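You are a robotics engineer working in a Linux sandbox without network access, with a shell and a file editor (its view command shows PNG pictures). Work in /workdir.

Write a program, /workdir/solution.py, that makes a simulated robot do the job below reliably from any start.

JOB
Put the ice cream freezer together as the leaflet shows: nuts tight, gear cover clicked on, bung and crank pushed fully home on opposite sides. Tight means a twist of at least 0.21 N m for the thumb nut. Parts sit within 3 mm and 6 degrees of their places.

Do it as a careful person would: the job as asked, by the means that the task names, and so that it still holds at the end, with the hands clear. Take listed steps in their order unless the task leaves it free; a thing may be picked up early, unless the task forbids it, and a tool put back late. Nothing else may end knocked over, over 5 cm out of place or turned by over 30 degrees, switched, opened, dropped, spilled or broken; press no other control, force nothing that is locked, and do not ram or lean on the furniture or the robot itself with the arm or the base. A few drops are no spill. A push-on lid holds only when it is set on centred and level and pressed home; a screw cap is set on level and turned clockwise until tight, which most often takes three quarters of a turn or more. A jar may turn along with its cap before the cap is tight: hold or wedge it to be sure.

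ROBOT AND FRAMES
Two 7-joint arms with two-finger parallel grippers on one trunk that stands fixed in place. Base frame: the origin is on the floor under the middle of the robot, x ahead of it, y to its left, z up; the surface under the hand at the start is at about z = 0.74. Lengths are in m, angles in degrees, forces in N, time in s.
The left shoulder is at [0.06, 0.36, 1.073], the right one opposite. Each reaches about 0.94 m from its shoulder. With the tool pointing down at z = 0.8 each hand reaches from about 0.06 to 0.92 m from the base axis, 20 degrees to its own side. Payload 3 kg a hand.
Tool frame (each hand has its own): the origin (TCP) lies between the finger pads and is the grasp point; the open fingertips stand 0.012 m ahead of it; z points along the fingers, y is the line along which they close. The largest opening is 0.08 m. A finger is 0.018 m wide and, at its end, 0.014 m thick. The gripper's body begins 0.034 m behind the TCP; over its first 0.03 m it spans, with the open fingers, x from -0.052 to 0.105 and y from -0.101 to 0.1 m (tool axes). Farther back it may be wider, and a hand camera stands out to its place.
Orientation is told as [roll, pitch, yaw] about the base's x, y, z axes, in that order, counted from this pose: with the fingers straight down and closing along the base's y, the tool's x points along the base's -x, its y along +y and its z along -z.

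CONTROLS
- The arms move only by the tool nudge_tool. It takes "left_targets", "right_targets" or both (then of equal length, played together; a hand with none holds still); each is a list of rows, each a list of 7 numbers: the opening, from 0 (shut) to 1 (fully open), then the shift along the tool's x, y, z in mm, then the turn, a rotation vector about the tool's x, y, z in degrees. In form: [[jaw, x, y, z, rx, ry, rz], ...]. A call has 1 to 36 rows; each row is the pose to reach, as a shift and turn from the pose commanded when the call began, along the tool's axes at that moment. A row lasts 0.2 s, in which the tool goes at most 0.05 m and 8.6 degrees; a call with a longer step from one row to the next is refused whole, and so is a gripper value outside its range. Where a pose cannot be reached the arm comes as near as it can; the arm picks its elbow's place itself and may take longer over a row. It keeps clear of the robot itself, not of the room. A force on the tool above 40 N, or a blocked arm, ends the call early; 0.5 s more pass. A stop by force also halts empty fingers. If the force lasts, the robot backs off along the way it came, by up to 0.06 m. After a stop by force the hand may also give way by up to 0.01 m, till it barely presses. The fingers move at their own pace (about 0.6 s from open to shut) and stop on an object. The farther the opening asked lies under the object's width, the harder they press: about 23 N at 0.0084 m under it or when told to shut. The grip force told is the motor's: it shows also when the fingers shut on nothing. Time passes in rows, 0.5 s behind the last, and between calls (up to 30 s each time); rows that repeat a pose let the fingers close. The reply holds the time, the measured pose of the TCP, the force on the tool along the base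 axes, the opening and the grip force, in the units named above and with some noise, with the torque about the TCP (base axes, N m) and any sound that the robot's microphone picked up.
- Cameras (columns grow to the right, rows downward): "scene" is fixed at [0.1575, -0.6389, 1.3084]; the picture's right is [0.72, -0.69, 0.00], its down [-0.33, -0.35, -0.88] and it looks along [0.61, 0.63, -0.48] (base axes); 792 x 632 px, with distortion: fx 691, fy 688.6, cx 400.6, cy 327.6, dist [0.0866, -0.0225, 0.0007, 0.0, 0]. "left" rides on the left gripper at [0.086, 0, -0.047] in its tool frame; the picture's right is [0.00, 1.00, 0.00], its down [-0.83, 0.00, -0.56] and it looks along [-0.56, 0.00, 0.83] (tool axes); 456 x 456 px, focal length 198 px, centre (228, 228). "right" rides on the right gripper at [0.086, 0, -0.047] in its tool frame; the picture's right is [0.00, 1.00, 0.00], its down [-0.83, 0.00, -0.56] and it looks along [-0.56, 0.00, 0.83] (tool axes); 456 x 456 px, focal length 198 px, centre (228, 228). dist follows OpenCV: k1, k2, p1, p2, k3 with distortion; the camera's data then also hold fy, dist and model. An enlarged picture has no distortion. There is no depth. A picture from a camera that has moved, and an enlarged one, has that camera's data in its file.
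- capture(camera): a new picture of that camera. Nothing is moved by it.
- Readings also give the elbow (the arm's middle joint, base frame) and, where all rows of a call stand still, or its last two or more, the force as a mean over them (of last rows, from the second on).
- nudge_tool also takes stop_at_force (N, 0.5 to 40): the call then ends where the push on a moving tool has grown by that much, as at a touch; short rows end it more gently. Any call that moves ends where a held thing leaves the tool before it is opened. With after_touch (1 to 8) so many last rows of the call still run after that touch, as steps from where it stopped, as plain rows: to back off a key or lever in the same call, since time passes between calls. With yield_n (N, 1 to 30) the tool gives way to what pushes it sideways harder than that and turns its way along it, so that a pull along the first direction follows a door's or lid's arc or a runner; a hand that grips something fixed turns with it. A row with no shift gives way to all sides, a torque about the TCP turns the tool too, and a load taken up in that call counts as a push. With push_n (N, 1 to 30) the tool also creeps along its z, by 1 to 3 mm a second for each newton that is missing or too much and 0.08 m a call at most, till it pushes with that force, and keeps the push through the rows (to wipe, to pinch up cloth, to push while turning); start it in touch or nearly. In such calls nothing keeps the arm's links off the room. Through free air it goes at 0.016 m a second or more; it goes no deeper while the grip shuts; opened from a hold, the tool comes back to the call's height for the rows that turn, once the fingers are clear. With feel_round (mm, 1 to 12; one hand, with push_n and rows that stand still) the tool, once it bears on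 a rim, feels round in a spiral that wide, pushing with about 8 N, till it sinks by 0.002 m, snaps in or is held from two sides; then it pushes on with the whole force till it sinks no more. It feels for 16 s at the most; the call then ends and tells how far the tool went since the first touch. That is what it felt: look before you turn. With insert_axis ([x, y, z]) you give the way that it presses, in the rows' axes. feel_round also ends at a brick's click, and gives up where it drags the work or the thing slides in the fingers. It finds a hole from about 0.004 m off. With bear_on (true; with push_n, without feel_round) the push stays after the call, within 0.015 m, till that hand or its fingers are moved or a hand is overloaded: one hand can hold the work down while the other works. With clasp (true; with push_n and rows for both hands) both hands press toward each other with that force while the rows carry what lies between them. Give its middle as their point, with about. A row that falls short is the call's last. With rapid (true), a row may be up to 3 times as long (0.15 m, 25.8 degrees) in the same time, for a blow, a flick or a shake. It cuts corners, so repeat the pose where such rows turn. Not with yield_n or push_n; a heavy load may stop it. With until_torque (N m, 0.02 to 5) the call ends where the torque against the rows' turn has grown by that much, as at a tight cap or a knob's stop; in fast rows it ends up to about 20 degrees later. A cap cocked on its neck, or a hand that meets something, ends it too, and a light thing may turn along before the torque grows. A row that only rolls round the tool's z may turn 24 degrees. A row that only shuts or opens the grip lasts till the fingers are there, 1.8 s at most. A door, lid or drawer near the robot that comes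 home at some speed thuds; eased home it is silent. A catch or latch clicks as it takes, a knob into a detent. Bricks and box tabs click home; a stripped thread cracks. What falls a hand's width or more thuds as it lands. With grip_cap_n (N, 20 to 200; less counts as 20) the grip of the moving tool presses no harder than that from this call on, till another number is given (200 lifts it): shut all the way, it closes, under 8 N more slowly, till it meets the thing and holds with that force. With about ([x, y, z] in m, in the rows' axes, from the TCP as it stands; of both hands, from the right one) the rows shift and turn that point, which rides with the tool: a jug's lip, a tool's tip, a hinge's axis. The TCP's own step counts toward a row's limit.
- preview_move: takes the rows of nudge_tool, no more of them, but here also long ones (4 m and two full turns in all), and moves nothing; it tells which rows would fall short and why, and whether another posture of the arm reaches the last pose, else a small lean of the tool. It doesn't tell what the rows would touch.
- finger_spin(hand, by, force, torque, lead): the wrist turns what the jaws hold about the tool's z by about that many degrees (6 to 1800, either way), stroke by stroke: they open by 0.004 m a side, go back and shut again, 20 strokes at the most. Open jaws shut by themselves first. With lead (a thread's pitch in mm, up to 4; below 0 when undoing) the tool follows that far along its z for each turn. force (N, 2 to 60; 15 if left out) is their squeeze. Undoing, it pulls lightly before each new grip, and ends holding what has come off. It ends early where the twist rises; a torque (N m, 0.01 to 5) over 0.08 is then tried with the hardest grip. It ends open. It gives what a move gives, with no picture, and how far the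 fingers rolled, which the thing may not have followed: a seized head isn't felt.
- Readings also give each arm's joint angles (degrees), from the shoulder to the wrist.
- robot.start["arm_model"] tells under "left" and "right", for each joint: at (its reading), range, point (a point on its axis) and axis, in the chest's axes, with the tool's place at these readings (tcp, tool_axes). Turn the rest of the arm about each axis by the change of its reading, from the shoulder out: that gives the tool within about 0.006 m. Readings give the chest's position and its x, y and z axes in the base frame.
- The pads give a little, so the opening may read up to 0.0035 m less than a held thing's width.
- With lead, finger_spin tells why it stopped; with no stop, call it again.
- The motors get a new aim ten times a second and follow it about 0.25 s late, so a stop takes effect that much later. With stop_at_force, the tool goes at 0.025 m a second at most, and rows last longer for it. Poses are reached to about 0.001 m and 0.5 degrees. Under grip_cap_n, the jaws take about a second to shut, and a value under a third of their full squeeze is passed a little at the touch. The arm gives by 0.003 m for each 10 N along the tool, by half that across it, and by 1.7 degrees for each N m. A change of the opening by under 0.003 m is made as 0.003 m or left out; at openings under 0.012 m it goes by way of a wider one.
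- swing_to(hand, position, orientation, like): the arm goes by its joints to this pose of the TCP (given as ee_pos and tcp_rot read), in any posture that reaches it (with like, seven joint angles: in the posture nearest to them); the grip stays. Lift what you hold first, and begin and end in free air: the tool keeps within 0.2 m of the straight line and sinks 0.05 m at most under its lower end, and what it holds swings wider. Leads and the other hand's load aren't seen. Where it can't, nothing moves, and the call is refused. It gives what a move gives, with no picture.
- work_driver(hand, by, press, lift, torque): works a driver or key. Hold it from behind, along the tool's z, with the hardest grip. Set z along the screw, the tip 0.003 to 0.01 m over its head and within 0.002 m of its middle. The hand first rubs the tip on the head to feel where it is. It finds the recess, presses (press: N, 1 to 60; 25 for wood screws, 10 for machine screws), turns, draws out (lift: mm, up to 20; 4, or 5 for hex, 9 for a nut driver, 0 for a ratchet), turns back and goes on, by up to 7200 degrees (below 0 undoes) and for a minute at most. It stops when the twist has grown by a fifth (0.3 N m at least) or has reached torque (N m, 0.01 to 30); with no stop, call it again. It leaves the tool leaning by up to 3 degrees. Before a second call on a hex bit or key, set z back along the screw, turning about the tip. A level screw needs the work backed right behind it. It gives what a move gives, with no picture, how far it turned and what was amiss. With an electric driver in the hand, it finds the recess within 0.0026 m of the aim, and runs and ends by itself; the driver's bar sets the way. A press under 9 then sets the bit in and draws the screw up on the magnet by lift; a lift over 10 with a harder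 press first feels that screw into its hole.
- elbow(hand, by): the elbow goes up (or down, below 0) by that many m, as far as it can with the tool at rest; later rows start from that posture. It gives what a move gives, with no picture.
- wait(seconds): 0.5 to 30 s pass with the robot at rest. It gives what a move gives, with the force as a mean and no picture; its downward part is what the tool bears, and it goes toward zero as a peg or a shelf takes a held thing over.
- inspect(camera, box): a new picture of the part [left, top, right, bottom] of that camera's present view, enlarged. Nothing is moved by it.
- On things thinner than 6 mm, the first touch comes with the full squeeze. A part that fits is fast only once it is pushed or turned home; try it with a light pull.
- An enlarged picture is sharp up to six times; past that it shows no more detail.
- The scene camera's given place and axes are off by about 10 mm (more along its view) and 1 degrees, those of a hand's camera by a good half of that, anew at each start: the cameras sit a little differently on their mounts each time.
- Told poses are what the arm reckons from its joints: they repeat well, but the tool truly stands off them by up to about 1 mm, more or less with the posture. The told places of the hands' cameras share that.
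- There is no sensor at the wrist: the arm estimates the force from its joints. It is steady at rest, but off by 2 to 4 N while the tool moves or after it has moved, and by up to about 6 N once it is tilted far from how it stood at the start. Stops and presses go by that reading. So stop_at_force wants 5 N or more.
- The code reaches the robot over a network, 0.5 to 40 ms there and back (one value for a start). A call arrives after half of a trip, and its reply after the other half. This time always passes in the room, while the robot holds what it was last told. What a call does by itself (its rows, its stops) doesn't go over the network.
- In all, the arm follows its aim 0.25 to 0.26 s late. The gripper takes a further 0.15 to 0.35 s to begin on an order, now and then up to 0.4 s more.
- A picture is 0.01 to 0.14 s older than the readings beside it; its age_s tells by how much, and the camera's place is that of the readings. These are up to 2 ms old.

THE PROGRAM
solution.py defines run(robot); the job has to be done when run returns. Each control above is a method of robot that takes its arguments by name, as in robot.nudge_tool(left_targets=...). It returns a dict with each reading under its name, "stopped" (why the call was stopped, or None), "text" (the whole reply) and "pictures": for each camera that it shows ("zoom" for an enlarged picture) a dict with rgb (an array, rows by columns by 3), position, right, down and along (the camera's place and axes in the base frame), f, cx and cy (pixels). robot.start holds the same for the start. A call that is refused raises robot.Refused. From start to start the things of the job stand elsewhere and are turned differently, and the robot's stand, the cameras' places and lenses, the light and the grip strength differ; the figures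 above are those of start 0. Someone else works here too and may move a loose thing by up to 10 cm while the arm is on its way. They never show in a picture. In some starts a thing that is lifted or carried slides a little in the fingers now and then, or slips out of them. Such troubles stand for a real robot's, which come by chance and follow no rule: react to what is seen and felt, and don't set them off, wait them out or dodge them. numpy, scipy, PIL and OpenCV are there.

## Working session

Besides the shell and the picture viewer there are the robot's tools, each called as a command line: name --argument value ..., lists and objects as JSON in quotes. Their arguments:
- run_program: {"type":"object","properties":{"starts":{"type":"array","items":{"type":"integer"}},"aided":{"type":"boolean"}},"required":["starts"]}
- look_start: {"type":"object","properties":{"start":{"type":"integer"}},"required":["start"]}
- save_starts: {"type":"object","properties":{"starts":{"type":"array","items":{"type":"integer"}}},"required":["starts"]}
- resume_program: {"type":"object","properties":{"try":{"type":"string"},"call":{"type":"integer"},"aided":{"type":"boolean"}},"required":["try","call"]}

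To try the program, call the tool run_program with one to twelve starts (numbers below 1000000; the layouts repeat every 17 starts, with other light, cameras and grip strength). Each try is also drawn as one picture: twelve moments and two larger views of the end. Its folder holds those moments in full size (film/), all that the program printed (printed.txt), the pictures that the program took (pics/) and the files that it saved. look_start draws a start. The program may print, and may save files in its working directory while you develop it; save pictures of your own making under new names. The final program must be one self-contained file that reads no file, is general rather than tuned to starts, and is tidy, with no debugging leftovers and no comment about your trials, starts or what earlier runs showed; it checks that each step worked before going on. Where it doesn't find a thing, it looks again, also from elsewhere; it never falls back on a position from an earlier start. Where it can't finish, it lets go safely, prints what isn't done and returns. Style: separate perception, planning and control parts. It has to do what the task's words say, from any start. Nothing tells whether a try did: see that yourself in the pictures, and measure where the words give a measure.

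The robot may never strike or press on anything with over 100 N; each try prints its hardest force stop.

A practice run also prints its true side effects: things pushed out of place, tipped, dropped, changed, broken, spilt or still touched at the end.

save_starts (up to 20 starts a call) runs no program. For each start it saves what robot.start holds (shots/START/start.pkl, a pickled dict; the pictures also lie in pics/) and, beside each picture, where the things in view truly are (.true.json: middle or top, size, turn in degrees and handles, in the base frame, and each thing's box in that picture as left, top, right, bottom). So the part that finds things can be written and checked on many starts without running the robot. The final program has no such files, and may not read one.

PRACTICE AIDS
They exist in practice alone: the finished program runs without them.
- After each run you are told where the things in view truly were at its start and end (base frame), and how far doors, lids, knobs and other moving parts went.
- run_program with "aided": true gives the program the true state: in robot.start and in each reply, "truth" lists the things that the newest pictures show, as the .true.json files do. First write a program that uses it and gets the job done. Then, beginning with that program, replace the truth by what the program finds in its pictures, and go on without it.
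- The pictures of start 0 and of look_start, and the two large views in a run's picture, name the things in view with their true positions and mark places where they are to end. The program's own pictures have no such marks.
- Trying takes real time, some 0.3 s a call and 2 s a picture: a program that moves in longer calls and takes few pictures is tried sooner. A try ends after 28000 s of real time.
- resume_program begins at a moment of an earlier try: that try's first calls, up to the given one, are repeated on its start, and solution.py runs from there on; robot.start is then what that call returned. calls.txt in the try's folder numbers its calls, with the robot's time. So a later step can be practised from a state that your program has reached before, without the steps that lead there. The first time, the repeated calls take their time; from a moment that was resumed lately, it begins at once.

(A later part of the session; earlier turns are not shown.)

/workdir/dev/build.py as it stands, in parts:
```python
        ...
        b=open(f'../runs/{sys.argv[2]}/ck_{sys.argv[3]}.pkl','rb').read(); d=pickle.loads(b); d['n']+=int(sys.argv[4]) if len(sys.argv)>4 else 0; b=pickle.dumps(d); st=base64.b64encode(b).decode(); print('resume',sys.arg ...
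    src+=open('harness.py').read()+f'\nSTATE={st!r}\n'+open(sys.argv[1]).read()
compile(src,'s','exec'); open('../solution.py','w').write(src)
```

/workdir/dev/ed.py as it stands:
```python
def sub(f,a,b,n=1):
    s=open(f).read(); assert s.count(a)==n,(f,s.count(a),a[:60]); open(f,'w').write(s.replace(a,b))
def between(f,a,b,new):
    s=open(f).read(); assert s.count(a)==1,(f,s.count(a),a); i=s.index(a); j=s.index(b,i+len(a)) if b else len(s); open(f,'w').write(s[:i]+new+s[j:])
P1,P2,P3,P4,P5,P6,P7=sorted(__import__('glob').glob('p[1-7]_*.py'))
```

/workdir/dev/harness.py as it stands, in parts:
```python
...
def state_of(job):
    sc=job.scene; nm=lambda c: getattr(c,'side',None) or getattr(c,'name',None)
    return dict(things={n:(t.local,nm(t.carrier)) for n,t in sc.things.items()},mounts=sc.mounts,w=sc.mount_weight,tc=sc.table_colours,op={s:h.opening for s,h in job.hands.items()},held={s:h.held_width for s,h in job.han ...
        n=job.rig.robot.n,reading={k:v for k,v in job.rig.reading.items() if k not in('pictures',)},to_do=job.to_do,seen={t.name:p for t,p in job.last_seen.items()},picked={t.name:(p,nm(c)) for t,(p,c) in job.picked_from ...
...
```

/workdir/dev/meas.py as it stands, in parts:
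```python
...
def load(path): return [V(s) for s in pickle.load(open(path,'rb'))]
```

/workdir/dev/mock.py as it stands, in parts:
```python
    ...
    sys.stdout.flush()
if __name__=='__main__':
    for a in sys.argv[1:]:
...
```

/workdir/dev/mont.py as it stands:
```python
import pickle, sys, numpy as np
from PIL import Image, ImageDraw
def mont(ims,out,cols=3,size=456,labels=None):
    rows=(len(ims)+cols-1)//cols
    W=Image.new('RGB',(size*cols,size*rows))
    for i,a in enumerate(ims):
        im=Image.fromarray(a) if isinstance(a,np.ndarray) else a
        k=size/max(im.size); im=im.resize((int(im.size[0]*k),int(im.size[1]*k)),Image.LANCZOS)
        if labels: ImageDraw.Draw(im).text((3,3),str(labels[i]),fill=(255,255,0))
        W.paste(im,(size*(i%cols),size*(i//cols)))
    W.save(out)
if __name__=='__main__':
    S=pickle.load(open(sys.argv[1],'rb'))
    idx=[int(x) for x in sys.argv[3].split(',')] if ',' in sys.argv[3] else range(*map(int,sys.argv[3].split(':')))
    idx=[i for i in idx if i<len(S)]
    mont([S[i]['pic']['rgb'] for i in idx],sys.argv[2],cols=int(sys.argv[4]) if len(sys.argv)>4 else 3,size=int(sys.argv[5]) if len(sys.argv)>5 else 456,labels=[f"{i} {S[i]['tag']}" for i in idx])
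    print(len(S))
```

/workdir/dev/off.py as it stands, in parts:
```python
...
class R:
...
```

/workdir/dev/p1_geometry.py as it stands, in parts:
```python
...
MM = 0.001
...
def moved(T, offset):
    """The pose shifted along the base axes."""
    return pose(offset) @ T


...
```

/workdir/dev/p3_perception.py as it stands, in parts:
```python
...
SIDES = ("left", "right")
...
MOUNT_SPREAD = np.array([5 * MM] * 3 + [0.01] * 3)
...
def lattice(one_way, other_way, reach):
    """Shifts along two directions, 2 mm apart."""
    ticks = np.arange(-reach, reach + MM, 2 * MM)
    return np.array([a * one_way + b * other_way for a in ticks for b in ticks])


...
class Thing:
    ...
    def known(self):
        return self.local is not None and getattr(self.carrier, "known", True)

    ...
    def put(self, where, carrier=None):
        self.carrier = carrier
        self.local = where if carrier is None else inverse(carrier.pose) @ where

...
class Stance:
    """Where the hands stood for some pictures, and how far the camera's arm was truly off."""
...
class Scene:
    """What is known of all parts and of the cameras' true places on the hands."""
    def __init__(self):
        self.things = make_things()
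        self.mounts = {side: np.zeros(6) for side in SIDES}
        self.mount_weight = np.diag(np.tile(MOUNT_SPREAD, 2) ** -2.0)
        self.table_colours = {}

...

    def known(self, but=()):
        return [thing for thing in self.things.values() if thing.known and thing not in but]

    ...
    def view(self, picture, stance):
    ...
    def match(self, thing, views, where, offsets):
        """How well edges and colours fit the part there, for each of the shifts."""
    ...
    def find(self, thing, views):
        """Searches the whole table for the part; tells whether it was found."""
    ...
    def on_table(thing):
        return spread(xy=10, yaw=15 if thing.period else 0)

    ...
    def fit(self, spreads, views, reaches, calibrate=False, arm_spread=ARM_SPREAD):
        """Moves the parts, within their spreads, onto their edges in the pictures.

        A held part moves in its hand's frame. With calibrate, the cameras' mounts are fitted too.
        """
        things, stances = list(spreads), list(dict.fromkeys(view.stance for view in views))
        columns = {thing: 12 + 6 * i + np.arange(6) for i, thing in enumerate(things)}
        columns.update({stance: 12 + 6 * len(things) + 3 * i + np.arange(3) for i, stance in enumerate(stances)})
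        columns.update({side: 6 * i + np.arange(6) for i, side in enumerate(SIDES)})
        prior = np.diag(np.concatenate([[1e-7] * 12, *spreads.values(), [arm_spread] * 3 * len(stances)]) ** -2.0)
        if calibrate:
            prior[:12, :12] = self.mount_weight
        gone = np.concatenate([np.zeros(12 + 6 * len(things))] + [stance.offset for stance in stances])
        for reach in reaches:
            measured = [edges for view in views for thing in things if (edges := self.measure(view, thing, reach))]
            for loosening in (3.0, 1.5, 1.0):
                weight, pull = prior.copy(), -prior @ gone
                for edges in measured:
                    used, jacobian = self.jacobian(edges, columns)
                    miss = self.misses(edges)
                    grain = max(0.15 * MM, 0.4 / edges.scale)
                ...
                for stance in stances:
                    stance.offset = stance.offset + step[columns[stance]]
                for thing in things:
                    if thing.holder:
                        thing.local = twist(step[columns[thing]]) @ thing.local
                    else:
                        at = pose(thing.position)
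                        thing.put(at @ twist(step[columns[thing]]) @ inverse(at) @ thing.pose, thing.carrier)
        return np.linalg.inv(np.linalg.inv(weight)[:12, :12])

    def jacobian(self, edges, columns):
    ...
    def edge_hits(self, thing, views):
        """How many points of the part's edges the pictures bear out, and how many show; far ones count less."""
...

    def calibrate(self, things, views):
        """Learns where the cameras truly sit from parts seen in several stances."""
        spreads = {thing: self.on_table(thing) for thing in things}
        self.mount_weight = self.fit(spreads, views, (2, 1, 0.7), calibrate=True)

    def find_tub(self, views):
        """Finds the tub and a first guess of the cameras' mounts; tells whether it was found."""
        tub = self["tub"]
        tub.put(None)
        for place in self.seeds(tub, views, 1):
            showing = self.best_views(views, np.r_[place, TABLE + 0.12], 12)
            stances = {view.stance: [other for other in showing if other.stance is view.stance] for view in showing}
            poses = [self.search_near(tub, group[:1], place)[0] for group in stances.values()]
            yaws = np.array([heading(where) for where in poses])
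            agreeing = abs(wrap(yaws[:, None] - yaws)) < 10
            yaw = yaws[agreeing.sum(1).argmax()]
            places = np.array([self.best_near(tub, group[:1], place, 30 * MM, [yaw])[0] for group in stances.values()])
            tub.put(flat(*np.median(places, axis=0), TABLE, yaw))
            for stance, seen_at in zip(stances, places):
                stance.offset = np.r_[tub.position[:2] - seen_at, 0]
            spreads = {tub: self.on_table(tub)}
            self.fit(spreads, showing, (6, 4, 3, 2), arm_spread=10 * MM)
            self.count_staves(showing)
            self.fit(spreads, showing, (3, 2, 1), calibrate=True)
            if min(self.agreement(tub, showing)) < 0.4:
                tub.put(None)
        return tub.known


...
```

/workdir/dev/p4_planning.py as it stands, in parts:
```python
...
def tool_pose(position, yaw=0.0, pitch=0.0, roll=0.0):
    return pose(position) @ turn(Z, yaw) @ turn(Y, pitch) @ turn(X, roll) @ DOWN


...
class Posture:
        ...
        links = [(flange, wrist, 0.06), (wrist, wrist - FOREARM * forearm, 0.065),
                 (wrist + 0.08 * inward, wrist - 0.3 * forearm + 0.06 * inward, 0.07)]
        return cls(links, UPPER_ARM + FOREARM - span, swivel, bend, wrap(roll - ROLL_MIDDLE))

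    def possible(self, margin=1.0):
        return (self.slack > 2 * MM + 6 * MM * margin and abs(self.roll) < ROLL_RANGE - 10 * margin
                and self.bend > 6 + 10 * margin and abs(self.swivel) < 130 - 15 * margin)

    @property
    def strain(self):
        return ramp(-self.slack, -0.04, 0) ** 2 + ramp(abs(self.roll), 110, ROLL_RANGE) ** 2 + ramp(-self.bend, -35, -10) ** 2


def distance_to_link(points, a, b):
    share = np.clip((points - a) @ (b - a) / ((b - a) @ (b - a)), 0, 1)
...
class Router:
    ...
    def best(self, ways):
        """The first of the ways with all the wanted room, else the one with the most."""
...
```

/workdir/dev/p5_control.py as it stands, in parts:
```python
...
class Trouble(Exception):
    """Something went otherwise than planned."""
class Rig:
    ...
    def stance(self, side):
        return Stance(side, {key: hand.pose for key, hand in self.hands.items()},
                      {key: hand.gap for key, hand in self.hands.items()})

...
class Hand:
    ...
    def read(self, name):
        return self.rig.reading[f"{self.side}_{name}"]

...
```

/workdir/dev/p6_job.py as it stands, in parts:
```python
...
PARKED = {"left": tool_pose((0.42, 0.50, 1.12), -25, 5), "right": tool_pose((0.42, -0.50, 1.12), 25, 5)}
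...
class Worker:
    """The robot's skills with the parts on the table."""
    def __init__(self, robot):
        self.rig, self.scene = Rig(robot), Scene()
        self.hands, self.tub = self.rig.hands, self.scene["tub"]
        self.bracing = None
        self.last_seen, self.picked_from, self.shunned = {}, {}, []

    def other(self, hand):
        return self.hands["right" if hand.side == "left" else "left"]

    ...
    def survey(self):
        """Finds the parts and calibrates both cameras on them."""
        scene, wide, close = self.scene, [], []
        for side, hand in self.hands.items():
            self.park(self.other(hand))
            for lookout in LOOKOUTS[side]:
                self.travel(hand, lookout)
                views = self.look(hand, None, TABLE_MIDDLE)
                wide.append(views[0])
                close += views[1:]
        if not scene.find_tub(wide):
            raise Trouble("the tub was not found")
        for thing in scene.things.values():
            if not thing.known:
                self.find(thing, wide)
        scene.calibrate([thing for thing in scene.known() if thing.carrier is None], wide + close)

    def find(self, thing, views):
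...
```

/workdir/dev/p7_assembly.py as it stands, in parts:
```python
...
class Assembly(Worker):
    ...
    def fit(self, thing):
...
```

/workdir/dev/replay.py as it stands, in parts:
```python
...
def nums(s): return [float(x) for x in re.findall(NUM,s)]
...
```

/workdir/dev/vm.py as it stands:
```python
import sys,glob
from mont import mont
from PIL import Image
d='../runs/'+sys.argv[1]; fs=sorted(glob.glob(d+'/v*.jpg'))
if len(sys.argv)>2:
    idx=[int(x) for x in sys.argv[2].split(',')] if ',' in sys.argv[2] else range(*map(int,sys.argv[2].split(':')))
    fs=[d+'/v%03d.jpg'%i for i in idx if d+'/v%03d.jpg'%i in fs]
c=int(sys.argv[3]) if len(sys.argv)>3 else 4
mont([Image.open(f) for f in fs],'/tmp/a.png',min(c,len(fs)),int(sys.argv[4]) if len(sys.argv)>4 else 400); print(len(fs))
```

```bash
cd /workdir/dev; grep -E '^#' ../runs/032_start50/log.txt | cut -c1-200 | head -40; python3 vm.py 032_start50 63,64,69,71,83,85,89,95,96,101,102,107 4 330; python3 - <<'E'
import pickle,glob,numpy as np
np.set_printoptions(suppress=True,precision=2,linewidth=200)
for r in ['031_start37','031_start38','031_start39','031_start42','032_start43','032_start44','032_start47','032_start50']:
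    f=sorted(glob.glob(f'../runs/{r}/ck_bung*'))[0]; d=pickle.load(open(f,'rb'))
    print(r,[np.r_[m[:3]*1000,np.degrees(m[3:])] for m in d['mounts'].values()], np.sqrt(np.diag(np.linalg.inv(d['w'])))[6:9]*1000)
E
```

```text
## [20] find frame 6 [ 735.4 -104.9  740. ] rot [  0.    0.  -90.2] [0.51 0.78]
## [20] find cover 6 [ 898.5 -301.6  740. ] rot [ 0. -0. -0.] [0.63 0.8 ]
## [20] find crank 6 [ 618.2 -295.3  752. ] rot [ 90.    0.  -78.9] [0.62 0.68]
## [20] find block 6 [773.1 458.8 740. ] rot [-0.  -0.  16.7] [0.86 0.84]
#  agree block [0.86 0.84]   [773.  458.8 740. ] rot [-0.  -0.  16.7] v1
## [20] find can 6 [817.  308.8 740. ] rot [-0.  0.  0.] [0.71 0.85]
## [20] find lid 6 [680.1 309.2 740. ] rot [0. 0. 0.] [0.67 0.88]
## [20] find gear 6 [622.9 473.8 740. ] rot [-0.   0.  25.4] [0.63 0.76]
## [20] find bung 6 [562.5 263.4 740. ] rot [  0.   -0.  -66.4] [0.63 0.69]
## [20] find first nut 6 [605.3 140.9 740. ] rot [ 0. -0. -0.] [0.72 0.77]
## [20] find second nut 6 [604.9  83.1 740. ] rot [ 0. -0. -0.] [0.63 0.79]
## [20] checkpoint bung_20
## [20] grip first nut left [604.7  83.2 753.5] rot [-180.   -0.   45.]
#  agree first nut [0.96 0.96]   [604.1  83.6 740. ] rot [-0.  0.  0.] v4
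#  agree first nut [0.96 0.95]  left [ 0.7 -0.4 12.1] rot [-179.7    0.3   45.2] v5
## [30] set_down first nut [ 570. -120.  740.] rot [0. 0. 0.]
#  agree first nut [0.96 0.96]   [ 569.2 -120.3  740. ] rot [-0.  0.  0.] v6
## [36] grip second nut left [605.1 140.9 753.5] rot [ 180.    0. -180.]
#  agree second nut [0.96 0.95]   [606.3 141.5 740. ] rot [-0. -0.  0.] v7
#  agree second nut [0.96 0.96]  left [-1.1  0.2 12.9] rot [179.9  -0.  179.9] v8
## [45] set_down second nut [610. 220. 740.] rot [0. 0. 0.]
#  agree second nut [0.94 0.97]   [609.7 220.2 740. ] rot [-0. -0.  0.] v9
## [51] grip tub left [747.4 140.2 890. ] rot [180.    0.   40.5]
#  agree tub [0.63 0.89]   [801.1  76.8 740. ] rot [ -0.    0.  -94.8] v10
#  agree tub [0.72 0.89]   [693.9  74.6 740. ] rot [ -0.   -0.  -61.2] v11
#  agree tub [0.8  0.89]   [697.   74.8 741.1] rot [  0.2   0.1 -61.4] v12
## [67] grip bung left [557.3 275.4 756.5] rot [-180.   -40.   -65.7]
#  agree bung [0.88 0.95]   [563.4 264.1 740. ] rot [ -0.    0.  -68.1] v13
#  agree bung [0.95 0.95]  left [ 0.4 -0.1 20.6] rot [-179.5  -42.1   -0.6] v14
#  agree bung [0.96 0.97]  left [ 0.4 -0.  20.2] rot [-179.3  -42.    -0.8] v15
#  agree tub [0.89 0.92]   [695.1  75.3 741. ] rot [  0.2  -0.  -61.1] v17
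#  agree bung [0.95 0.97]  left [ 0.9  0.  20.2] rot [-179.2  -41.9   -0.8] v19
#  agree tub [0.85 0.96]   [695.1  75.1 741.2] rot [  0.3   0.1 -61.1] v21
## [86] release bung [-2.2  1.9 -0.4] rot [0.1 0.3 0.7]
#  agree tub [0.89 0.94]   [704.9  60.7 741.1] rot [  0.    0.  -62.3] v23
#  agree bung [0.92 0.75]  tub [-109.7    0.2   94.5] rot [ 0.1  0.3 -0.2] v25
## [102] DONE bung [-109.7    0.2   94.5] rot [ 0.1  0.3 -0.2] short -0.3 clicks 0
## [102] checkpoint can_102
## [102] grip tub right [753.2 -31.5 920. ] rot [-180.     0.   -62.3]
#  agree tub [0.66 0.85]   [707.2  60.5 740. ] rot [  0.    0.  -62.1] v27
12
031_start37 [array([  1.84,  -0.93, -14.61,   0.17,   0.34,   0.25]), array([ 4.99, -4.29,  1.76,  0.41, -0.2 ,  0.27])] [0.41 0.34 0.3 ]
031_start38 [array([ 6.46, -1.93,  6.06,  0.18,  0.36,  0.38]), array([ 0.83,  1.34, -6.51, -0.66,  0.38,  0.36])] [0.41 0.34 0.3 ]
031_start39 [array([-3.02, -0.63, -2.01, -0.34,  0.19, -0.46]), array([-7.38, -5.36,  4.39, -0.35,  0.11,  0.13])] [0.41 0.34 0.3 ]
031_start42 [array([-1.28,  5.73, -3.56, -0.21,  0.75,  0.08]), array([ 4.89, -5.97,  7.44, -0.03, -0.22, -0.5 ])] [0.41 0.35 0.3 ]
032_start43 [array([-0.29, -6.82, 12.27,  0.34, -0.18,  0.27]), array([ 0.39, -0.86,  8.28,  0.2 , -0.09, -0.07])] [0.39 0.35 0.3 ]
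032_start44 [array([-1.19,  1.05, -3.36,  0.38, -0.23, -0.46]), array([-0.52, -1.12, -6.01, -0.1 ,  0.2 , -0.15])] [0.41 0.35 0.31]
032_start47 [array([ 1.45,  5.27, -4.36,  0.  ,  0.45, -0.04]), array([ 2.56,  1.44,  9.19, -0.39, -0.19, -0.2 ])] [0.4  0.35 0.31]
032_start50 [array([ 1.95, -0.77, -0.67,  0.12,  0.17, -0.04]), array([-1.87,  3.42,  1.46, -0.51,  0.88, -0.29])] [0.48 0.37 0.33]
```

View /tmp/a.png

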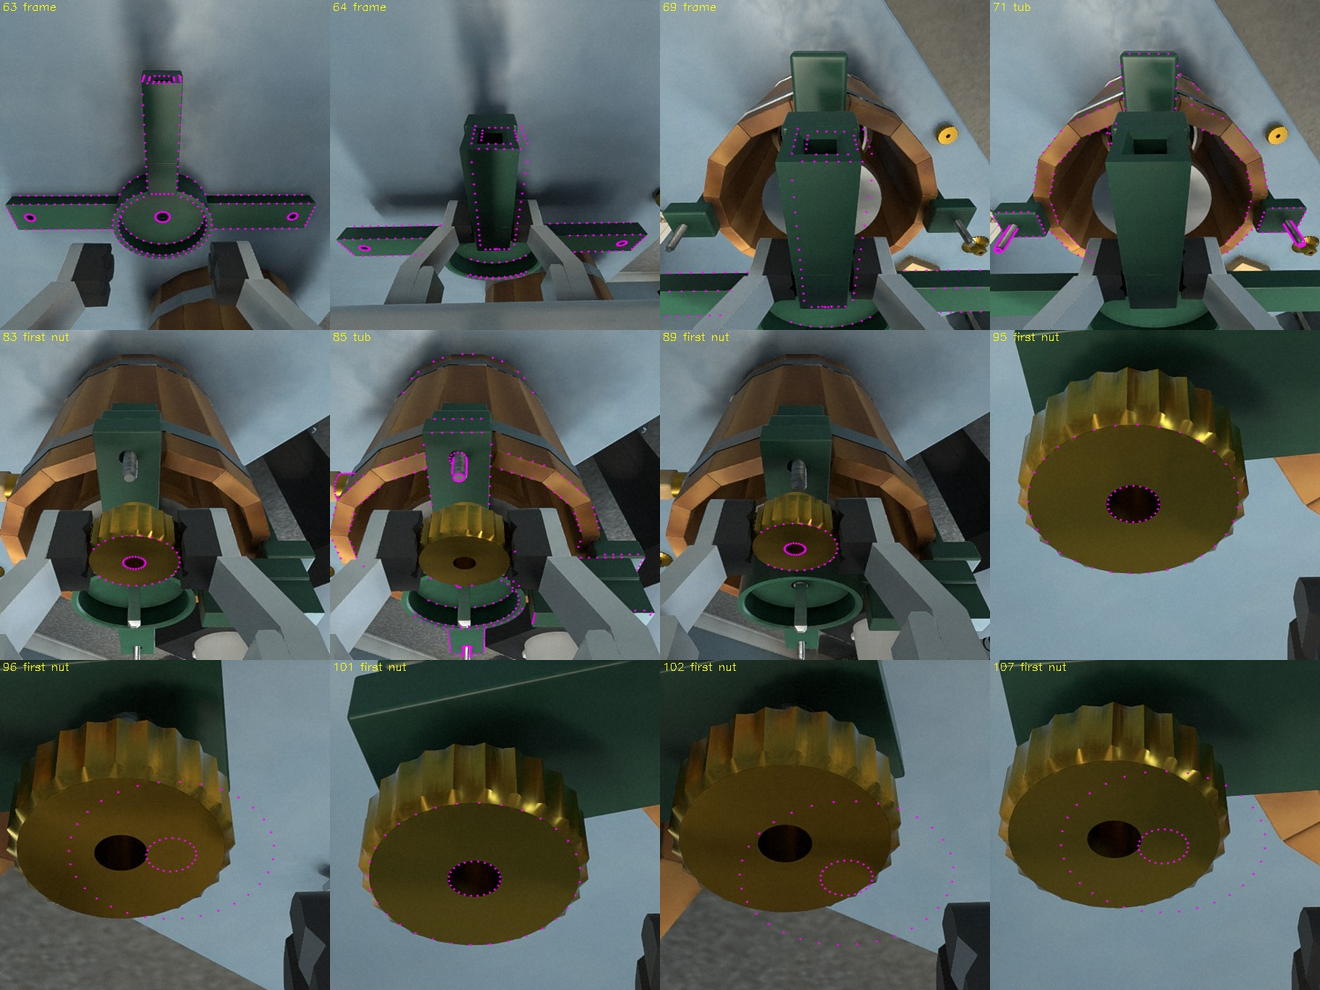

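```bash
cd /workdir/dev; cat replay.py; cat off.py; cat load.py; ls ../runs/032_start50/pics | head -30; head -c 700 ../runs/032_start50/pics/002_left.json; echo; head -24 ../runs/032_start50/calls.txt | cut -c1-150
```

```text
# rebuilds scene state and views for each '# agree' line of a run's log
exec(open('off.py').read())
import re,json,copy
from PIL import Image
NUM=r'-?\d+\.?\d*(?:e-?\d+)?'
def nums(s): return [float(x) for x in re.findall(NUM,s)]
def events(run):
    d=f'../runs/{run}/'; job=None; tools={}; gaps={}; n=0; views=None; L=open(d+'log.txt').read().split('\n')
    calls=[int(x.split()[0]) for x in open(d+'calls.txt') if 'capture' in x or 'inspect' in x]
    files=dict(zip(calls[::-1],sorted(glob.glob(d+'pics/*.png'),key=lambda f:int(os.path.basename(f).split('_')[0]))[::-1]))
    for i,l in enumerate(L):
        if m:=re.match(r'## \[(\d+)\] checkpoint (\S+)',l):
            job=job_from(d+f'ck_{m[2]}.pkl'); sc=job.scene; n=int(m[1]); views=None
        elif job and (m:=re.match(r'(\d+) \w+ (left|right) .*-> (\[.*?\]) (\[.*?\]) F .* gap (\S+)',l)):
            n=int(m[1]); R=job.rig.reading; R[m[2]+'_ee_pos']=nums(m[3]); R[m[2]+'_tcp_rot']=nums(m[4]); R[m[2]+'_finger_gap']=float(m[5]); views=None
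            if l.split()[1]=='nudge_tool': side=m[2]
        elif job and (m:=re.match(r'## \[\d+\] release (.*?) \[',l)): sc[m[1]].put(sc[m[1]].pose,job.tub)
        elif job and (m:=re.match(r'## \[\d+\] (?:find|DONE) (.*?) (?:\d+ )?(\[.*?\]) rot (\[.*?\])',l)):
            sc[m[1]].local=pose(np.array(nums(m[2]))*MM,Rotation.from_euler('xyz',nums(m[3]),degrees=True).as_matrix())
            if ' find ' in l: sc[m[1]].carrier=None
        elif job and (m:=re.match(r'#  agree (.*?) (\[.*?\]) (NO)? ?(\w*) (\[.*?\]) rot (\[.*?\]) v(\d+)',l)):
            t=sc[m[1]]; car=job.hands.get(m[4]) or sc.things.get(m[4])
            before=t.pose if t.known else None
            if views is None:
                nxt=next((int(x.split()[0]) for x in L[i:] if x[:1].isdigit()),n+3)
                def views(n=n,nxt=nxt,st=job.rig.stance(side),sc=sc,cache=[]):
                    if not cache:
                        for k in range(n+1,nxt):
                            for f in [files[k]] if k in files else []:
                                p=json.load(open(f[:-3]+'json')); p['rgb']=np.array(Image.open(f).convert('RGB')); cache.append(sc.view(p,st))
                    return cache
            after=pose(np.array(nums(m[5]))*MM,Rotation.from_euler('xyz',nums(m[6]),degrees=True).as_matrix())
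            old=(t.local,t.carrier); t.local,t.carrier=after,car
            yield dict(job=job,sc=sc,thing=t,views=views,n=n,v=int(m[7]),ok=not m[3],agree=nums(m[2]),old=old,run=run)
            t.local,t.carrier=(old if m[3] and old[1] is car else (after,car))
def overlay(sc,view,things,k=1):
    im=cv2.resize(view.rgb,None,fx=k,fy=k,interpolation=cv2.INTER_CUBIC).copy()
    for t in things:
        w=sc.pose_in(view,t); P=sc.edge_points(view,t,w)[0]
        for u in sc.project(view,apply(w,P)): cv2.circle(im,tuple(int(x) for x in ((u+.5)*k-.5)*16),20,(255,0,255),-1,cv2.LINE_AA,4)
    return Image.fromarray(im)
exec(open('load.py').read())
import pickle,time
np.set_printoptions(suppress=True,linewidth=200)
def fmt(T): return '%s rot %s'%(np.round(T[:3,3]/MM,1),np.round(Rotation.from_matrix(T[:3,:3]).as_euler('xyz',degrees=True),1))
class R:
    Refused=Exception
def job_from(path):
    st=pickle.load(open(path,'rb')); r=R(); r.start=dict(st['reading'])
    job=(globals().get('Assembly') or Worker)(r); sc=job.scene
    for n,(l,c) in st['things'].items(): sc[n].local=l; sc[n].carrier=job.hands.get(c) or sc.things.get(c)
    sc.mounts=st['mounts']; sc.mount_weight=st['w']; sc.table_colours=st['tc']
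    for s,h in job.hands.items(): h.opening=st['op'][s]
    return job
import glob,os
D=os.path.dirname(os.path.abspath(__file__))
for _f in sorted(glob.glob(D+'/p[0-9]_*.py')): exec(compile(open(_f).read(),_f,'exec'))
000_left.json
000_left.png
000_right.json
000_right.png
000_scene.json
000_scene.png
003_left.json
003_left.png
004_zoom.json
004_zoom.png
007_left.json
007_left.png
008_zoom.json
008_zoom.png
010_left.json
010_left.png
011_zoom.json
011_zoom.png
015_right.json
015_right.png
016_zoom.json
016_zoom.png
019_right.json
019_right.png
020_zoom.json
020_zoom.png
022_right.json
022_right.png
023_zoom.json
023_zoom.png

1 2.6 s nudge_tool
2 4.7 s nudge_tool
3 4.7 s capture
4 4.8 s inspect
5 7.3 s nudge_tool
6 7.3 s capture
7 7.3 s inspect
8 10.9 s nudge_tool
9 10.9 s capture
10 10.9 s inspect
11 14.7 s nudge_tool
12 17.2 s nudge_tool
13 17.2 s capture
14 17.3 s inspect
15 19.8 s nudge_tool
16 19.8 s capture
17 19.9 s inspect
18 23.4 s nudge_tool
19 23.4 s capture
20 23.5 s inspect
21 51.1 s nudge_tool
22 56.1 s nudge_tool
23 56.1 s inspect
24 57.1 s nudge_toolhead: cannot open '../runs/032_start50/pics/002_left.json' for reading: No such file or directory
```

```bash
cd /workdir/dev; cat > sv.py <<'E'
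# offline survey from a run's pictures
exec(open('replay.py').read())
def survey_views(run,sc):
    d=f'../runs/{run}/'; L=open(d+'log.txt').read().split('\n')
    calls=[int(x.split()[0]) for x in open(d+'calls.txt') if 'capture' in x or 'inspect' in x]
    files=dict(zip(calls[::-1],sorted(glob.glob(d+'pics/*.png'),key=lambda f:int(os.path.basename(f).split('_')[0]))[::-1]))
    tools={s:PARKED[s] for s in SIDES}; gaps={s:0.0799 for s in SIDES}; wide=[];close=[]
    for l in L:
        if l.startswith('##'): break
        if m:=re.match(r'(\d+) \w+ (left|right) .*-> (\[.*?\]) (\[.*?\]) F .* gap (\S+)',l):
            n=int(m[1]); tools=dict(tools); tools[m[2]]=tool_pose(nums(m[3]),*nums(m[4])[::-1]); st=Stance(m[2],tools,gaps); k=n+1
            while k in files:
                f=files[k]; p=json.load(open(f[:-3]+'json')); p['rgb']=np.array(Image.open(f).convert('RGB')); (close if 'zoom' in f else wide).append(sc.view(p,st)); k+=1
    return wide,close
def ms(sc): return [np.round(np.r_[m[:3]*1000,np.degrees(m[3:])],2) for m in sc.mounts.values()]
def worker():
    r=R(); r.start={}; return Worker(r)
if __name__=='__main__':
    import sys
    for run in sys.argv[1:]:
        j=worker(); sc=j.scene; wide,close=survey_views(run,sc); t0=time.time()
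        sc.find_tub(wide); print(run,'tub',ms(sc),[np.round(v.stance.offset/MM,1) for v in wide])
        for t in sc.things.values():
            if not t.known: j.find(t,wide)
        T=[t for t in sc.known() if t.carrier is None]
        w=sc.mount_weight
        for k in range(4):
            sc.mount_weight=w if k==0 else np.diag(np.tile(MOUNT_SPREAD, 2) ** -2.0)
            sc.calibrate(T,wide+close); print(' cal',ms(sc),[np.round(v.stance.offset/MM,1) for v in wide])
            print('   ',[round(sum(sc.edge_hits(t,[v])[0] for t in T)/sum(sc.edge_hits(t,[v])[1] for t in T),2) for v in close],round(time.time()-t0))
E
export OMP_NUM_THREADS=1; python3 sv.py 032_start50 032_start44
```

```text
032_start50 tub [array([ 1.06, -1.21, -0.69,  0.05,  0.32, -0.2 ]), array([-1.72,  4.62,  1.19, -0.32,  0.82, -0.59])] [array([-0.1, -0.1, -0. ]), array([0.1, 0. , 0. ]), array([ 0.1,  0.1, -0. ]), array([-0.2,  0.1, -0.1]), array([0.1, 0.1, 0. ]), array([ 0.1, -0.2,  0. ])]
 cal [array([ 1.95, -0.77, -0.67,  0.12,  0.17, -0.04]), array([-1.87,  3.42,  1.46, -0.51,  0.88, -0.29])] [array([-0.1,  0.2,  0. ]), array([ 0.3, -0.2,  0.2]), array([ 0.2, -0.4, -0.2]), array([ 0. ,  0.6, -0.4]), array([ 0.1,  0.1, -0.1]), array([-0.4, -0.3,  0.6])]
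    [np.float64(0.82), np.float64(0.77), np.float64(0.82), np.float64(0.2), np.float64(0.61), np.float64(0.33)] 17
 cal [array([ 2.36, -0.85, -0.71,  0.11,  0.16,  0.06]), array([ 1.23,  4.87,  1.29, -0.39,  0.76,  0.22])] [array([0. , 0.4, 0.2]), array([-0.2,  0.2,  0.1]), array([ 0.2, -0.1, -0.3]), array([-0. , -0.1, -0.3]), array([-0.2, -0.1, -0.2]), array([ 0.2, -0.3,  0.5])]
    [np.float64(0.79), np.float64(0.78), np.float64(0.79), np.float64(0.44), np.float64(0.81), np.float64(0.73)] 18
 cal [array([ 2.47, -0.97, -0.59,  0.09,  0.15,  0.09]), array([ 1.2 ,  5.48,  1.29, -0.35,  0.77,  0.33])] [array([0.1, 0.4, 0.3]), array([-0.2,  0.3,  0. ]), array([ 0.3, -0.1, -0.3]), array([ 0.2, -0.4, -0. ]), array([-0.5, -0.1, -0.3]), array([ 0.1, -0.1,  0.3])]
    [np.float64(0.82), np.float64(0.78), np.float64(0.79), np.float64(0.92), np.float64(0.8), np.float64(0.83)] 19
 cal [array([ 2.46, -0.97, -0.59,  0.09,  0.15,  0.09]), array([ 1.2 ,  5.48,  1.29, -0.35,  0.77,  0.33])] [array([0.1, 0.4, 0.3]), array([-0.2,  0.3,  0. ]), array([ 0.3, -0.1, -0.3]), array([ 0.2, -0.4, -0. ]), array([-0.5, -0.1, -0.3]), array([ 0.1, -0.1,  0.3])]
    [np.float64(0.82), np.float64(0.78), np.float64(0.79), np.float64(0.92), np.float64(0.8), np.float64(0.83)] 20
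032_start44 tub [array([-1.11,  0.3 , -3.3 ,  0.27, -0.26, -0.46]), array([-0.05, -2.3 , -5.21, -0.28,  0.19, -0.13])] [array([ 0.1, -0. ,  0. ]), array([ 0.1,  0.1, -0.1]), array([ 0. , -0.1,  0.1]), array([ 0.2, -0.2,  0. ]), array([-0.2,  0.1,  0. ]), array([-0.2,  0.2,  0. ])]
 cal [array([-1.19,  1.05, -3.36,  0.38, -0.23, -0.46]), array([-0.52, -1.12, -6.01, -0.1 ,  0.2 , -0.15])] [array([0.1, 0.1, 0. ]), array([-0.1,  0.1, -0.2]), array([ 0. , -0.1,  0.1]), array([ 0.3, -0.5,  0.1]), array([-0.3,  0.1,  0.2]), array([-0.1,  0.3, -0.2])]
    [np.float64(0.81), np.float64(0.75), np.float64(0.82), np.float64(0.94), np.float64(0.74), np.float64(0.78)] 10
 cal [array([-1.2 ,  1.08, -3.36,  0.39, -0.23, -0.46]), array([-0.52, -1.1 , -6.03, -0.09,  0.2 , -0.15])] [array([0.1, 0.1, 0.1]), array([-0.1,  0.1, -0.2]), array([ 0. , -0. ,  0.1]), array([ 0.3, -0.5,  0. ]), array([-0.3,  0.1,  0.2]), array([-0.1,  0.3, -0.2])]
    [np.float64(0.81), np.float64(0.75), np.float64(0.81), np.float64(0.94), np.float64(0.74), np.float64(0.78)] 11
 cal [array([-1.2 ,  1.09, -3.36,  0.39, -0.23, -0.46]), array([-0.5 , -1.1 , -6.03, -0.09,  0.2 , -0.15])] [array([0.1, 0.1, 0.1]), array([-0.1,  0.1, -0.2]), array([ 0. , -0. ,  0.1]), array([ 0.3, -0.5,  0. ]), array([-0.3,  0.1,  0.2]), array([-0.1,  0.3, -0.2])]
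    [np.float64(0.81), np.float64(0.76), np.float64(0.82), np.float64(0.94), np.float64(0.74), np.float64(0.78)] 12
 cal [array([-1.2 ,  1.09, -3.36,  0.39, -0.23, -0.46]), array([-0.51, -1.1 , -6.03, -0.09,  0.2 , -0.15])] [array([0.1, 0.1, 0.1]), array([-0.1,  0.1, -0.2]), array([ 0. , -0. ,  0.1]), array([ 0.3, -0.5,  0. ]), array([-0.3,  0.1,  0.2]), array([-0.1,  0.3, -0.2])]
    [np.float64(0.81), np.float64(0.75), np.float64(0.81), np.float64(0.94), np.float64(0.74), np.float64(0.78)] 13
```

```bash
cd /workdir/dev; for r in ../runs/0*; do [ -f $r/log.txt ] && echo $(basename $r) $(grep -oE "gap 0.0[0-9]+ [0-9]+" $r/log.txt | awk '$3>10{print $3}' | sort -n | uniq -c | sort -rn | head -2 | tr '\n' ' ') "| frame:" $(grep -oE "gap 0.021[0-9]* [0-9]+" $r/log.txt | head -1); done; grep -hE "agree crank.* (right|left)" ../runs/03*/log.txt | cut -c1-100; cat ../shots/0/pics/*scene.true.json 2>/dev/null | head -c 900
```

```text
008_start0 | frame:
009_start0 | frame:
010_start0 | frame:
011_start0 | frame:
012_start0 | frame:
013_start0 | frame:
014_start0 | frame:
015_start0 | frame:
016_start0 | frame:
017_start0 | frame:
018_start0 | frame:
019_start0 | frame:
020_start0 | frame:
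021_start1 | frame:
021_start2 | frame:
022_start1 | frame:
023_start1 | frame:
024_start1 | frame:
025_start1 | frame:
026_start1 | frame:
027_start1 34 38 23 39 | frame:
028_start1 55 39 5 38 | frame:
029_start1 25 39 3 40 | frame:
030_start1 14 39 2 40 | frame:
031_start37 128 27 13 28 | frame: gap 0.021 0
031_start38 162 32 4 33 | frame: gap 0.021 0
031_start39 173 32 8 31 | frame: gap 0.0211 0
031_start42 90 45 10 46 | frame: gap 0.0211 0
032_start43 125 38 13 37 | frame: gap 0.0211 0
032_start44 85 24 5 25 | frame: gap 0.0211 0
032_start47 125 27 10 28 | frame: gap 0.0218 27
032_start50 60 45 4 46 | frame: gap 0.0211 0
#  agree crank [0.79 0.88]  right [-8.6 -0.   3. ] rot [-89.7   0.3   0.6] v15
#  agree crank [0.79 0.82]  right [-8.  -1.1  2.6] rot [-89.4  -0.1   0.6] v16
#  agree crank [0.78 0.84]  right [-7.9 -0.7  2.4] rot [-89.6   0.    0.7] v22
#  agree crank [0.8  0.91]  right [-7.6 -0.5  2.9] rot [-90.8   0.3   0.1] v150
#  agree crank [0.76 0.81]  right [-8.7 -0.6  2.5] rot [-90.8   0.3  -0.3] v151
#  agree crank [0.76 0.81]  right [-8.7 -0.3  2.6] rot [-90.7   0.3  -0.5] v157
#  agree crank [0.83 0.9 ]  right [-8.9 -0.7  3.6] rot [-89.9   0.1   0. ] v163
#  agree crank [0.69 0.84]  right [-8.8 -1.   3. ] rot [-89.8  -0.3  -0.3] v164
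#  agree crank [0.77 0.83]  right [-9.  -0.8 10.2] rot [-89.   19.3   1.5] v170
#  agree crank [0.9  0.94]  right [-7.5 -0.1  1.5] rot [-89.9   0.5   1. ] v146
#  agree crank [0.87 0.8 ]  right [-6.7 -0.5  1. ] rot [-90.3   0.5   0.6] v147
#  agree crank [0.8  0.83]  right [-6.7 -0.6  1.1] rot [-90.4   0.5   0.6] v153
#  agree crank [0.91 0.92]  right [-8.5  0.2  3.2] rot [-89.7  -0.2  -0.1] v148
#  agree crank [0.8  0.83]  right [-7.5 -0.7  3. ] rot [-89.9  -0.2  -0.3] v149
#  agree crank [0.83 0.82]  right [-7.4 -0.5  3. ] rot [-89.9  -0.2  -0.2] v155
{"time_s": 0.0, "things": [{"name": "wooden freezer tub", "centre": [0.77, 0.102, 0.839], "size": [0.226, 0.232, 0.199], "yaw": -94.0, "tilt": 0, "foot_top_z": [0.74, 0.939], "box": [270, 214, 406, 374]}, {"name": "cream can", "centre": [0.816, 0.296, 0.81], "size": [0.092, 0.092, 0.14], "yaw": -102.0, "tilt": 0, "foot_top_z": [0.74, 0.88], "box": [264, 217, 319, 311]}, {"name": "dasher", "centre": [0.861, 0.423, 0.841], "size": [0.081, 0.081, 0.194], "yaw": -85.0, "tilt": 0, "foot_top_z": [0.744, 0.938], "box": [253, 173, 288, 268]}, {"name": "can lid", "centre": [0.674, 0.299, 0.754], "size": [0.103, 0.103, 0.028], "yaw": -87.0, "tilt": 0, "foot_top_z": [0.74, 0.768], "box": [197, 306, 259, 341]}, {"name": "gear frame", "centre": [0.75, -0.122, 0.755], "size": [0.144, 0.236, 0.031], "yaw": -95.0, "tilt": 0, "foot_top_z": [0.74, 0.771], "box": [354, 363, 492, 440]}, {"name": "drive gear
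```

```bash
cd /workdir/dev; mkdir -p old/v32 && cp p*.py old/v32/; cat ed.py; cat > /tmp/e.py <<'E'
from ed import *
# calibration
between(P3,'    def calibrate(self, things, views):','    def find_tub(','''    def calibrate(self, things, views):
        """Learns where the cameras truly sit from parts seen in several stances; tells whether all pictures agree."""
        spreads = {thing: self.on_table(thing) for thing in things}
        for reach in (3, 3, 5, 3, 8, 3):
            before = np.r_[tuple(self.mounts.values())]
            self.fit(spreads, views, (reach, 2, 1, 0.7), calibrate=True)
            settled = abs(np.r_[tuple(self.mounts.values())] - before).max() < 0.5 * MM
            counts = [np.sum([self.edge_hits(thing, [view]) for thing in things], axis=0) for view in views]
            if settled and all(hits >= 0.5 * count for hits, count in counts):
                return True
        return False

''')
sub(P3,'''        self.mount_weight = np.diag(np.tile(MOUNT_SPREAD, 2) ** -2.0)
''','')
sub(P3,'''        prior = np.diag(np.concatenate([[1e-7] * 12, *spreads.values(), [arm_spread] * 3 * len(stances)]) ** -2.0)
        if calibrate:
            prior[:12, :12] = self.mount_weight
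''','''        mount_spread = MOUNT_SPREAD if calibrate else [1e-7] * 6
        prior = np.diag(np.concatenate([mount_spread, mount_spread, *spreads.values(), [arm_spread] * 3 * len(stances)]) ** -2.0)
''')
sub(P3,'''        return np.linalg.inv(np.linalg.inv(weight)[:12, :12])
''','')
sub(P6,'''        scene.calibrate([thing for thing in scene.known() if thing.carrier is None], wide + close)
''','''        if not scene.calibrate([thing for thing in scene.known() if thing.carrier is None], wide + close):
            self.scene.forget()
            raise Trouble("the cameras could not be calibrated")
''')
sub(P3,'''    def known(self, but=()):
''','''    def forget(self):
        for thing in self.known():
            if thing.kind != "stud":
                thing.put(None)

    def known(self, but=()):
''')
sub('harness.py','w=sc.mount_weight,','')
sub('harness.py',"; sc.mount_weight=st['w']",'')
sub('off.py',"; sc.mount_weight=st['w']",'')
E
python3 /tmp/e.py 2>&1 || (cd /workdir/dev; PYTHONPATH=. python3 /tmp/e.py); cat > sv2.py <<'E'
exec(open('sv.py').read().split("if __name__")[0])
import sys
rs=np.random.RandomState(0)
for run in sys.argv[1:]:
    j=worker(); sc=j.scene; wide,close=survey_views(run,sc); t0=time.time()
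    sc.find_tub(wide)
    for t in sc.things.values():
        if not t.known: j.find(t,wide)
    T=[t for t in sc.known() if t.carrier is None]; m0=dict(sc.mounts); l0={t:t.local for t in T}
    sh=lambda: [round(float(sum(sc.edge_hits(t,[v])[0] for t in T)/sum(sc.edge_hits(t,[v])[1] for t in T)),2) for v in wide+close]
    ok=sc.calibrate(T,wide+close); good=dict(sc.mounts); print(run,ok,len(T),ms(sc),sh(),round(time.time()-t0))
    for k in range(4):
        sc.mounts={s:good[s]+rs.randn(6)*np.r_[[2.5*MM]*3,[.005]*3] for s in SIDES}
        for t in T: t.local=moved(l0[t],np.r_[rs.randn(2)*1.5*MM,0])
        for v in wide: v.stance.offset=np.zeros(3)
        t0=time.time(); ok=sc.calibrate(T,wide+close); print('   ',ok,np.round(max(abs(sc.mounts[s]-good[s])[:3].max() for s in SIDES)/MM,2),min(sh()),round(time.time()-t0))
E
export OMP_NUM_THREADS=1; (python3 sv2.py 032_start50 032_start44 032_start43 032_start47 > /tmp/o1 &  python3 sv2.py 031_start37 031_start38 031_start39 031_start42 > /tmp/o2; wait); cat /tmp/o1 /tmp/o2
```

```text
def sub(f,a,b,n=1):
    s=open(f).read(); assert s.count(a)==n,(f,s.count(a),a[:60]); open(f,'w').write(s.replace(a,b))
def between(f,a,b,new):
    s=open(f).read(); assert s.count(a)==1,(f,s.count(a),a); i=s.index(a); j=s.index(b,i+len(a)) if b else len(s); open(f,'w').write(s[:i]+new+s[j:])
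P1,P2,P3,P4,P5,P6,P7=sorted(__import__('glob').glob('p[1-7]_*.py'))
Traceback (most recent call last):
  File "/tmp/e.py", line 1, in <module>
    from ed import *
ModuleNotFoundError: No module named 'ed'
032_start50 True 11 [array([ 2.47, -0.97, -0.58,  0.09,  0.15,  0.09]), array([ 1.19,  5.47,  1.3 , -0.35,  0.77,  0.33])] [0.86, 0.79, 0.83, 0.82, 0.8, 0.84, 0.82, 0.78, 0.79, 0.92, 0.8, 0.83] 21
    False 4.67 0.28 9
    True 0.01 0.78 9
    True 0.01 0.78 3
    True 0.09 0.77 4
032_start44 True 11 [array([-1.19,  1.09, -3.36,  0.39, -0.23, -0.46]), array([-0.49, -1.08, -6.04, -0.09,  0.19, -0.15])] [0.83, 0.79, 0.8, 0.79, 0.75, 0.81, 0.81, 0.75, 0.82, 0.94, 0.74, 0.78] 12
    True 0.0 0.74 5
    True 0.0 0.74 3
    True 0.01 0.74 3
    True 0.01 0.74 9
032_start43 True 11 [array([-0.23, -6.69, 12.41,  0.35, -0.2 ,  0.27]), array([ 0.33, -0.82,  8.3 ,  0.2 , -0.08, -0.07])] [0.83, 0.81, 0.86, 0.77, 0.79, 0.85, 0.89, 0.78, 0.84, 0.92, 0.79, 0.83] 16
    True 0.01 0.77 8
    True 0.13 0.76 6
    True 0.01 0.77 6
    True 0.05 0.76 6
032_start47 True 10 [array([ 1.37,  5.25, -4.36,  0.  ,  0.46, -0.04]), array([ 2.58,  1.46,  9.16, -0.39, -0.2 , -0.2 ])] [0.85, 0.73, 0.82, 0.88, 0.83, 0.87, 0.76, 0.71, 0.82, 0.98, 0.82, 0.82] 15
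    False 5.33 0.09 8
    True 0.0 0.72 4
    True 0.01 0.71 6
    False 4.8 0.24 8
031_start37 True 11 [array([  1.79,  -0.88, -14.64,   0.18,   0.35,   0.25]), array([ 5.08, -4.33,  1.72,  0.41, -0.21,  0.27])] [0.84, 0.78, 0.82, 0.82, 0.83, 0.83, 0.82, 0.73, 0.85, 0.93, 0.79, 0.83] 13
    False 2.02 0.34 9
    False 0.29 0.73 9
    True 0.0 0.73 3
    True 0.01 0.73 6
031_start38 True 11 [array([ 6.46, -1.91,  6.07,  0.18,  0.36,  0.37]), array([ 0.94,  1.34, -6.56, -0.66,  0.36,  0.36])] [0.84, 0.79, 0.79, 0.84, 0.82, 0.86, 0.81, 0.76, 0.83, 0.9, 0.82, 0.82] 11
    True 0.03 0.76 5
    True 0.07 0.76 5
    True 0.0 0.76 3
    True 0.02 0.76 9
031_start39 True 11 [array([-3.05, -0.62, -2.01, -0.34,  0.2 , -0.46]), array([-7.34, -5.36,  4.36, -0.35,  0.1 ,  0.13])] [0.82, 0.73, 0.81, 0.79, 0.8, 0.85, 0.82, 0.72, 0.8, 0.92, 0.79, 0.83] 12
    True 0.02 0.71 8
    True 0.01 0.71 4
    True 0.01 0.71 3
    True 0.0 0.71 6
031_start42 True 11 [array([-1.4 ,  5.74, -3.57, -0.21,  0.77,  0.08]), array([ 4.98, -5.91,  7.36, -0.03, -0.23, -0.5 ])] [0.88, 0.8, 0.86, 0.74, 0.73, 0.79, 0.77, 0.78, 0.82, 0.81, 0.76, 0.75] 13
    True 0.0 0.73 8
    True 0.01 0.73 3
    False 0.1 0.72 9
    True 0.01 0.73 10
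```

```bash
cd /workdir/dev; export PYTHONPATH=/workdir/dev; cat > /tmp/e.py <<'E'
from ed import *
between(P3,'    def calibrate(self, things, views):','    def find_tub(','''    def align(self, things, views):
        """Shifts each stance till its pictures fit the parts best."""
        offsets = lattice(X, Y, 10 * MM)
        for stance in dict.fromkeys(view.stance for view in views):
            own = [view for view in views if view.stance is stance]
            scores = sum(self.match(thing, own, thing.pose, offsets) for thing in things)
            stance.offset = stance.offset - offsets[scores.argmax()]

    def calibrate(self, things, views):
        """Learns where the cameras truly sit from parts seen in several stances; tells whether all pictures agree."""
        spreads = {thing: self.on_table(thing) for thing in things}
        for _ in range(3):
            self.align(things, views)
            self.fit(spreads, views, (3, 2, 1), arm_spread=5 * MM)
            self.fit(spreads, views, (2, 2, 1, 1, 0.7), calibrate=True)
            counts = [np.sum([self.edge_hits(thing, [view]) for thing in things], axis=0) for view in views]
            if all(hits >= 0.58 * count for hits, count in counts):
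                return True
        return False

''')
between(P3,'    def forget(self):','    def known(self, but','')
sub(P6,'''            self.scene.forget()
''','')
sub(P6,'''        scene, wide, close = self.scene, [], []
''','''        self.scene = scene = Scene()
        wide, close = [], []
''')
sub(P6,'''        self.hands, self.tub = self.rig.hands, self.scene["tub"]
        self.bracing = None
''','''        self.hands, self.bracing = self.rig.hands, None
''')
sub(P6,'''    def other(self, hand):
''','''    @property
    def tub(self):
        return self.scene["tub"]

    def other(self, hand):
''')
E
python3 /tmp/e.py; export OMP_NUM_THREADS=1; (python3 sv2.py 032_start50 032_start44 032_start43 032_start47 > /tmp/o1 &  python3 sv2.py 031_start37 031_start38 031_start39 031_start42 > /tmp/o2; wait); cat /tmp/o1 /tmp/o2
```

```text
Traceback (most recent call last):
Traceback (most recent call last):
  File "/workdir/dev/sv2.py", line 1, in <module>
    exec(open('sv.py').read().split("if __name__")[0])
    ~~~~^^^^^^^^^^^^^^^^^^^^^^^^^^^^^^^^^^^^^^^^^^^^^^
  File "<string>", line 2, in <module>
  File "<string>", line 2, in <module>
  File "/workdir/dev/sv2.py", line 1, in <module>
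    exec(open('sv.py').read().split("if __name__")[0])
    ~~~~^^^^^^^^^^^^^^^^^^^^^^^^^^^^^^^^^^^^^^^^^^^^^^
  File "<string>", line 1, in <module>
  File "<string>", line 3, in <module>
  File "<string>", line 2, in <module>
  File "/workdir/dev/p1_geometry.py", line 6, in <module>
    import cv2
  File "<string>", line 2, in <module>
  File "<string>", line 1, in <module>
  File "<string>", line 3, in <module>
  File "/workdir/dev/p1_geometry.py", line 6, in <module>
    import cv2
ModuleNotFoundError: No module named 'cv2'
ModuleNotFoundError: No module named 'cv2'
```

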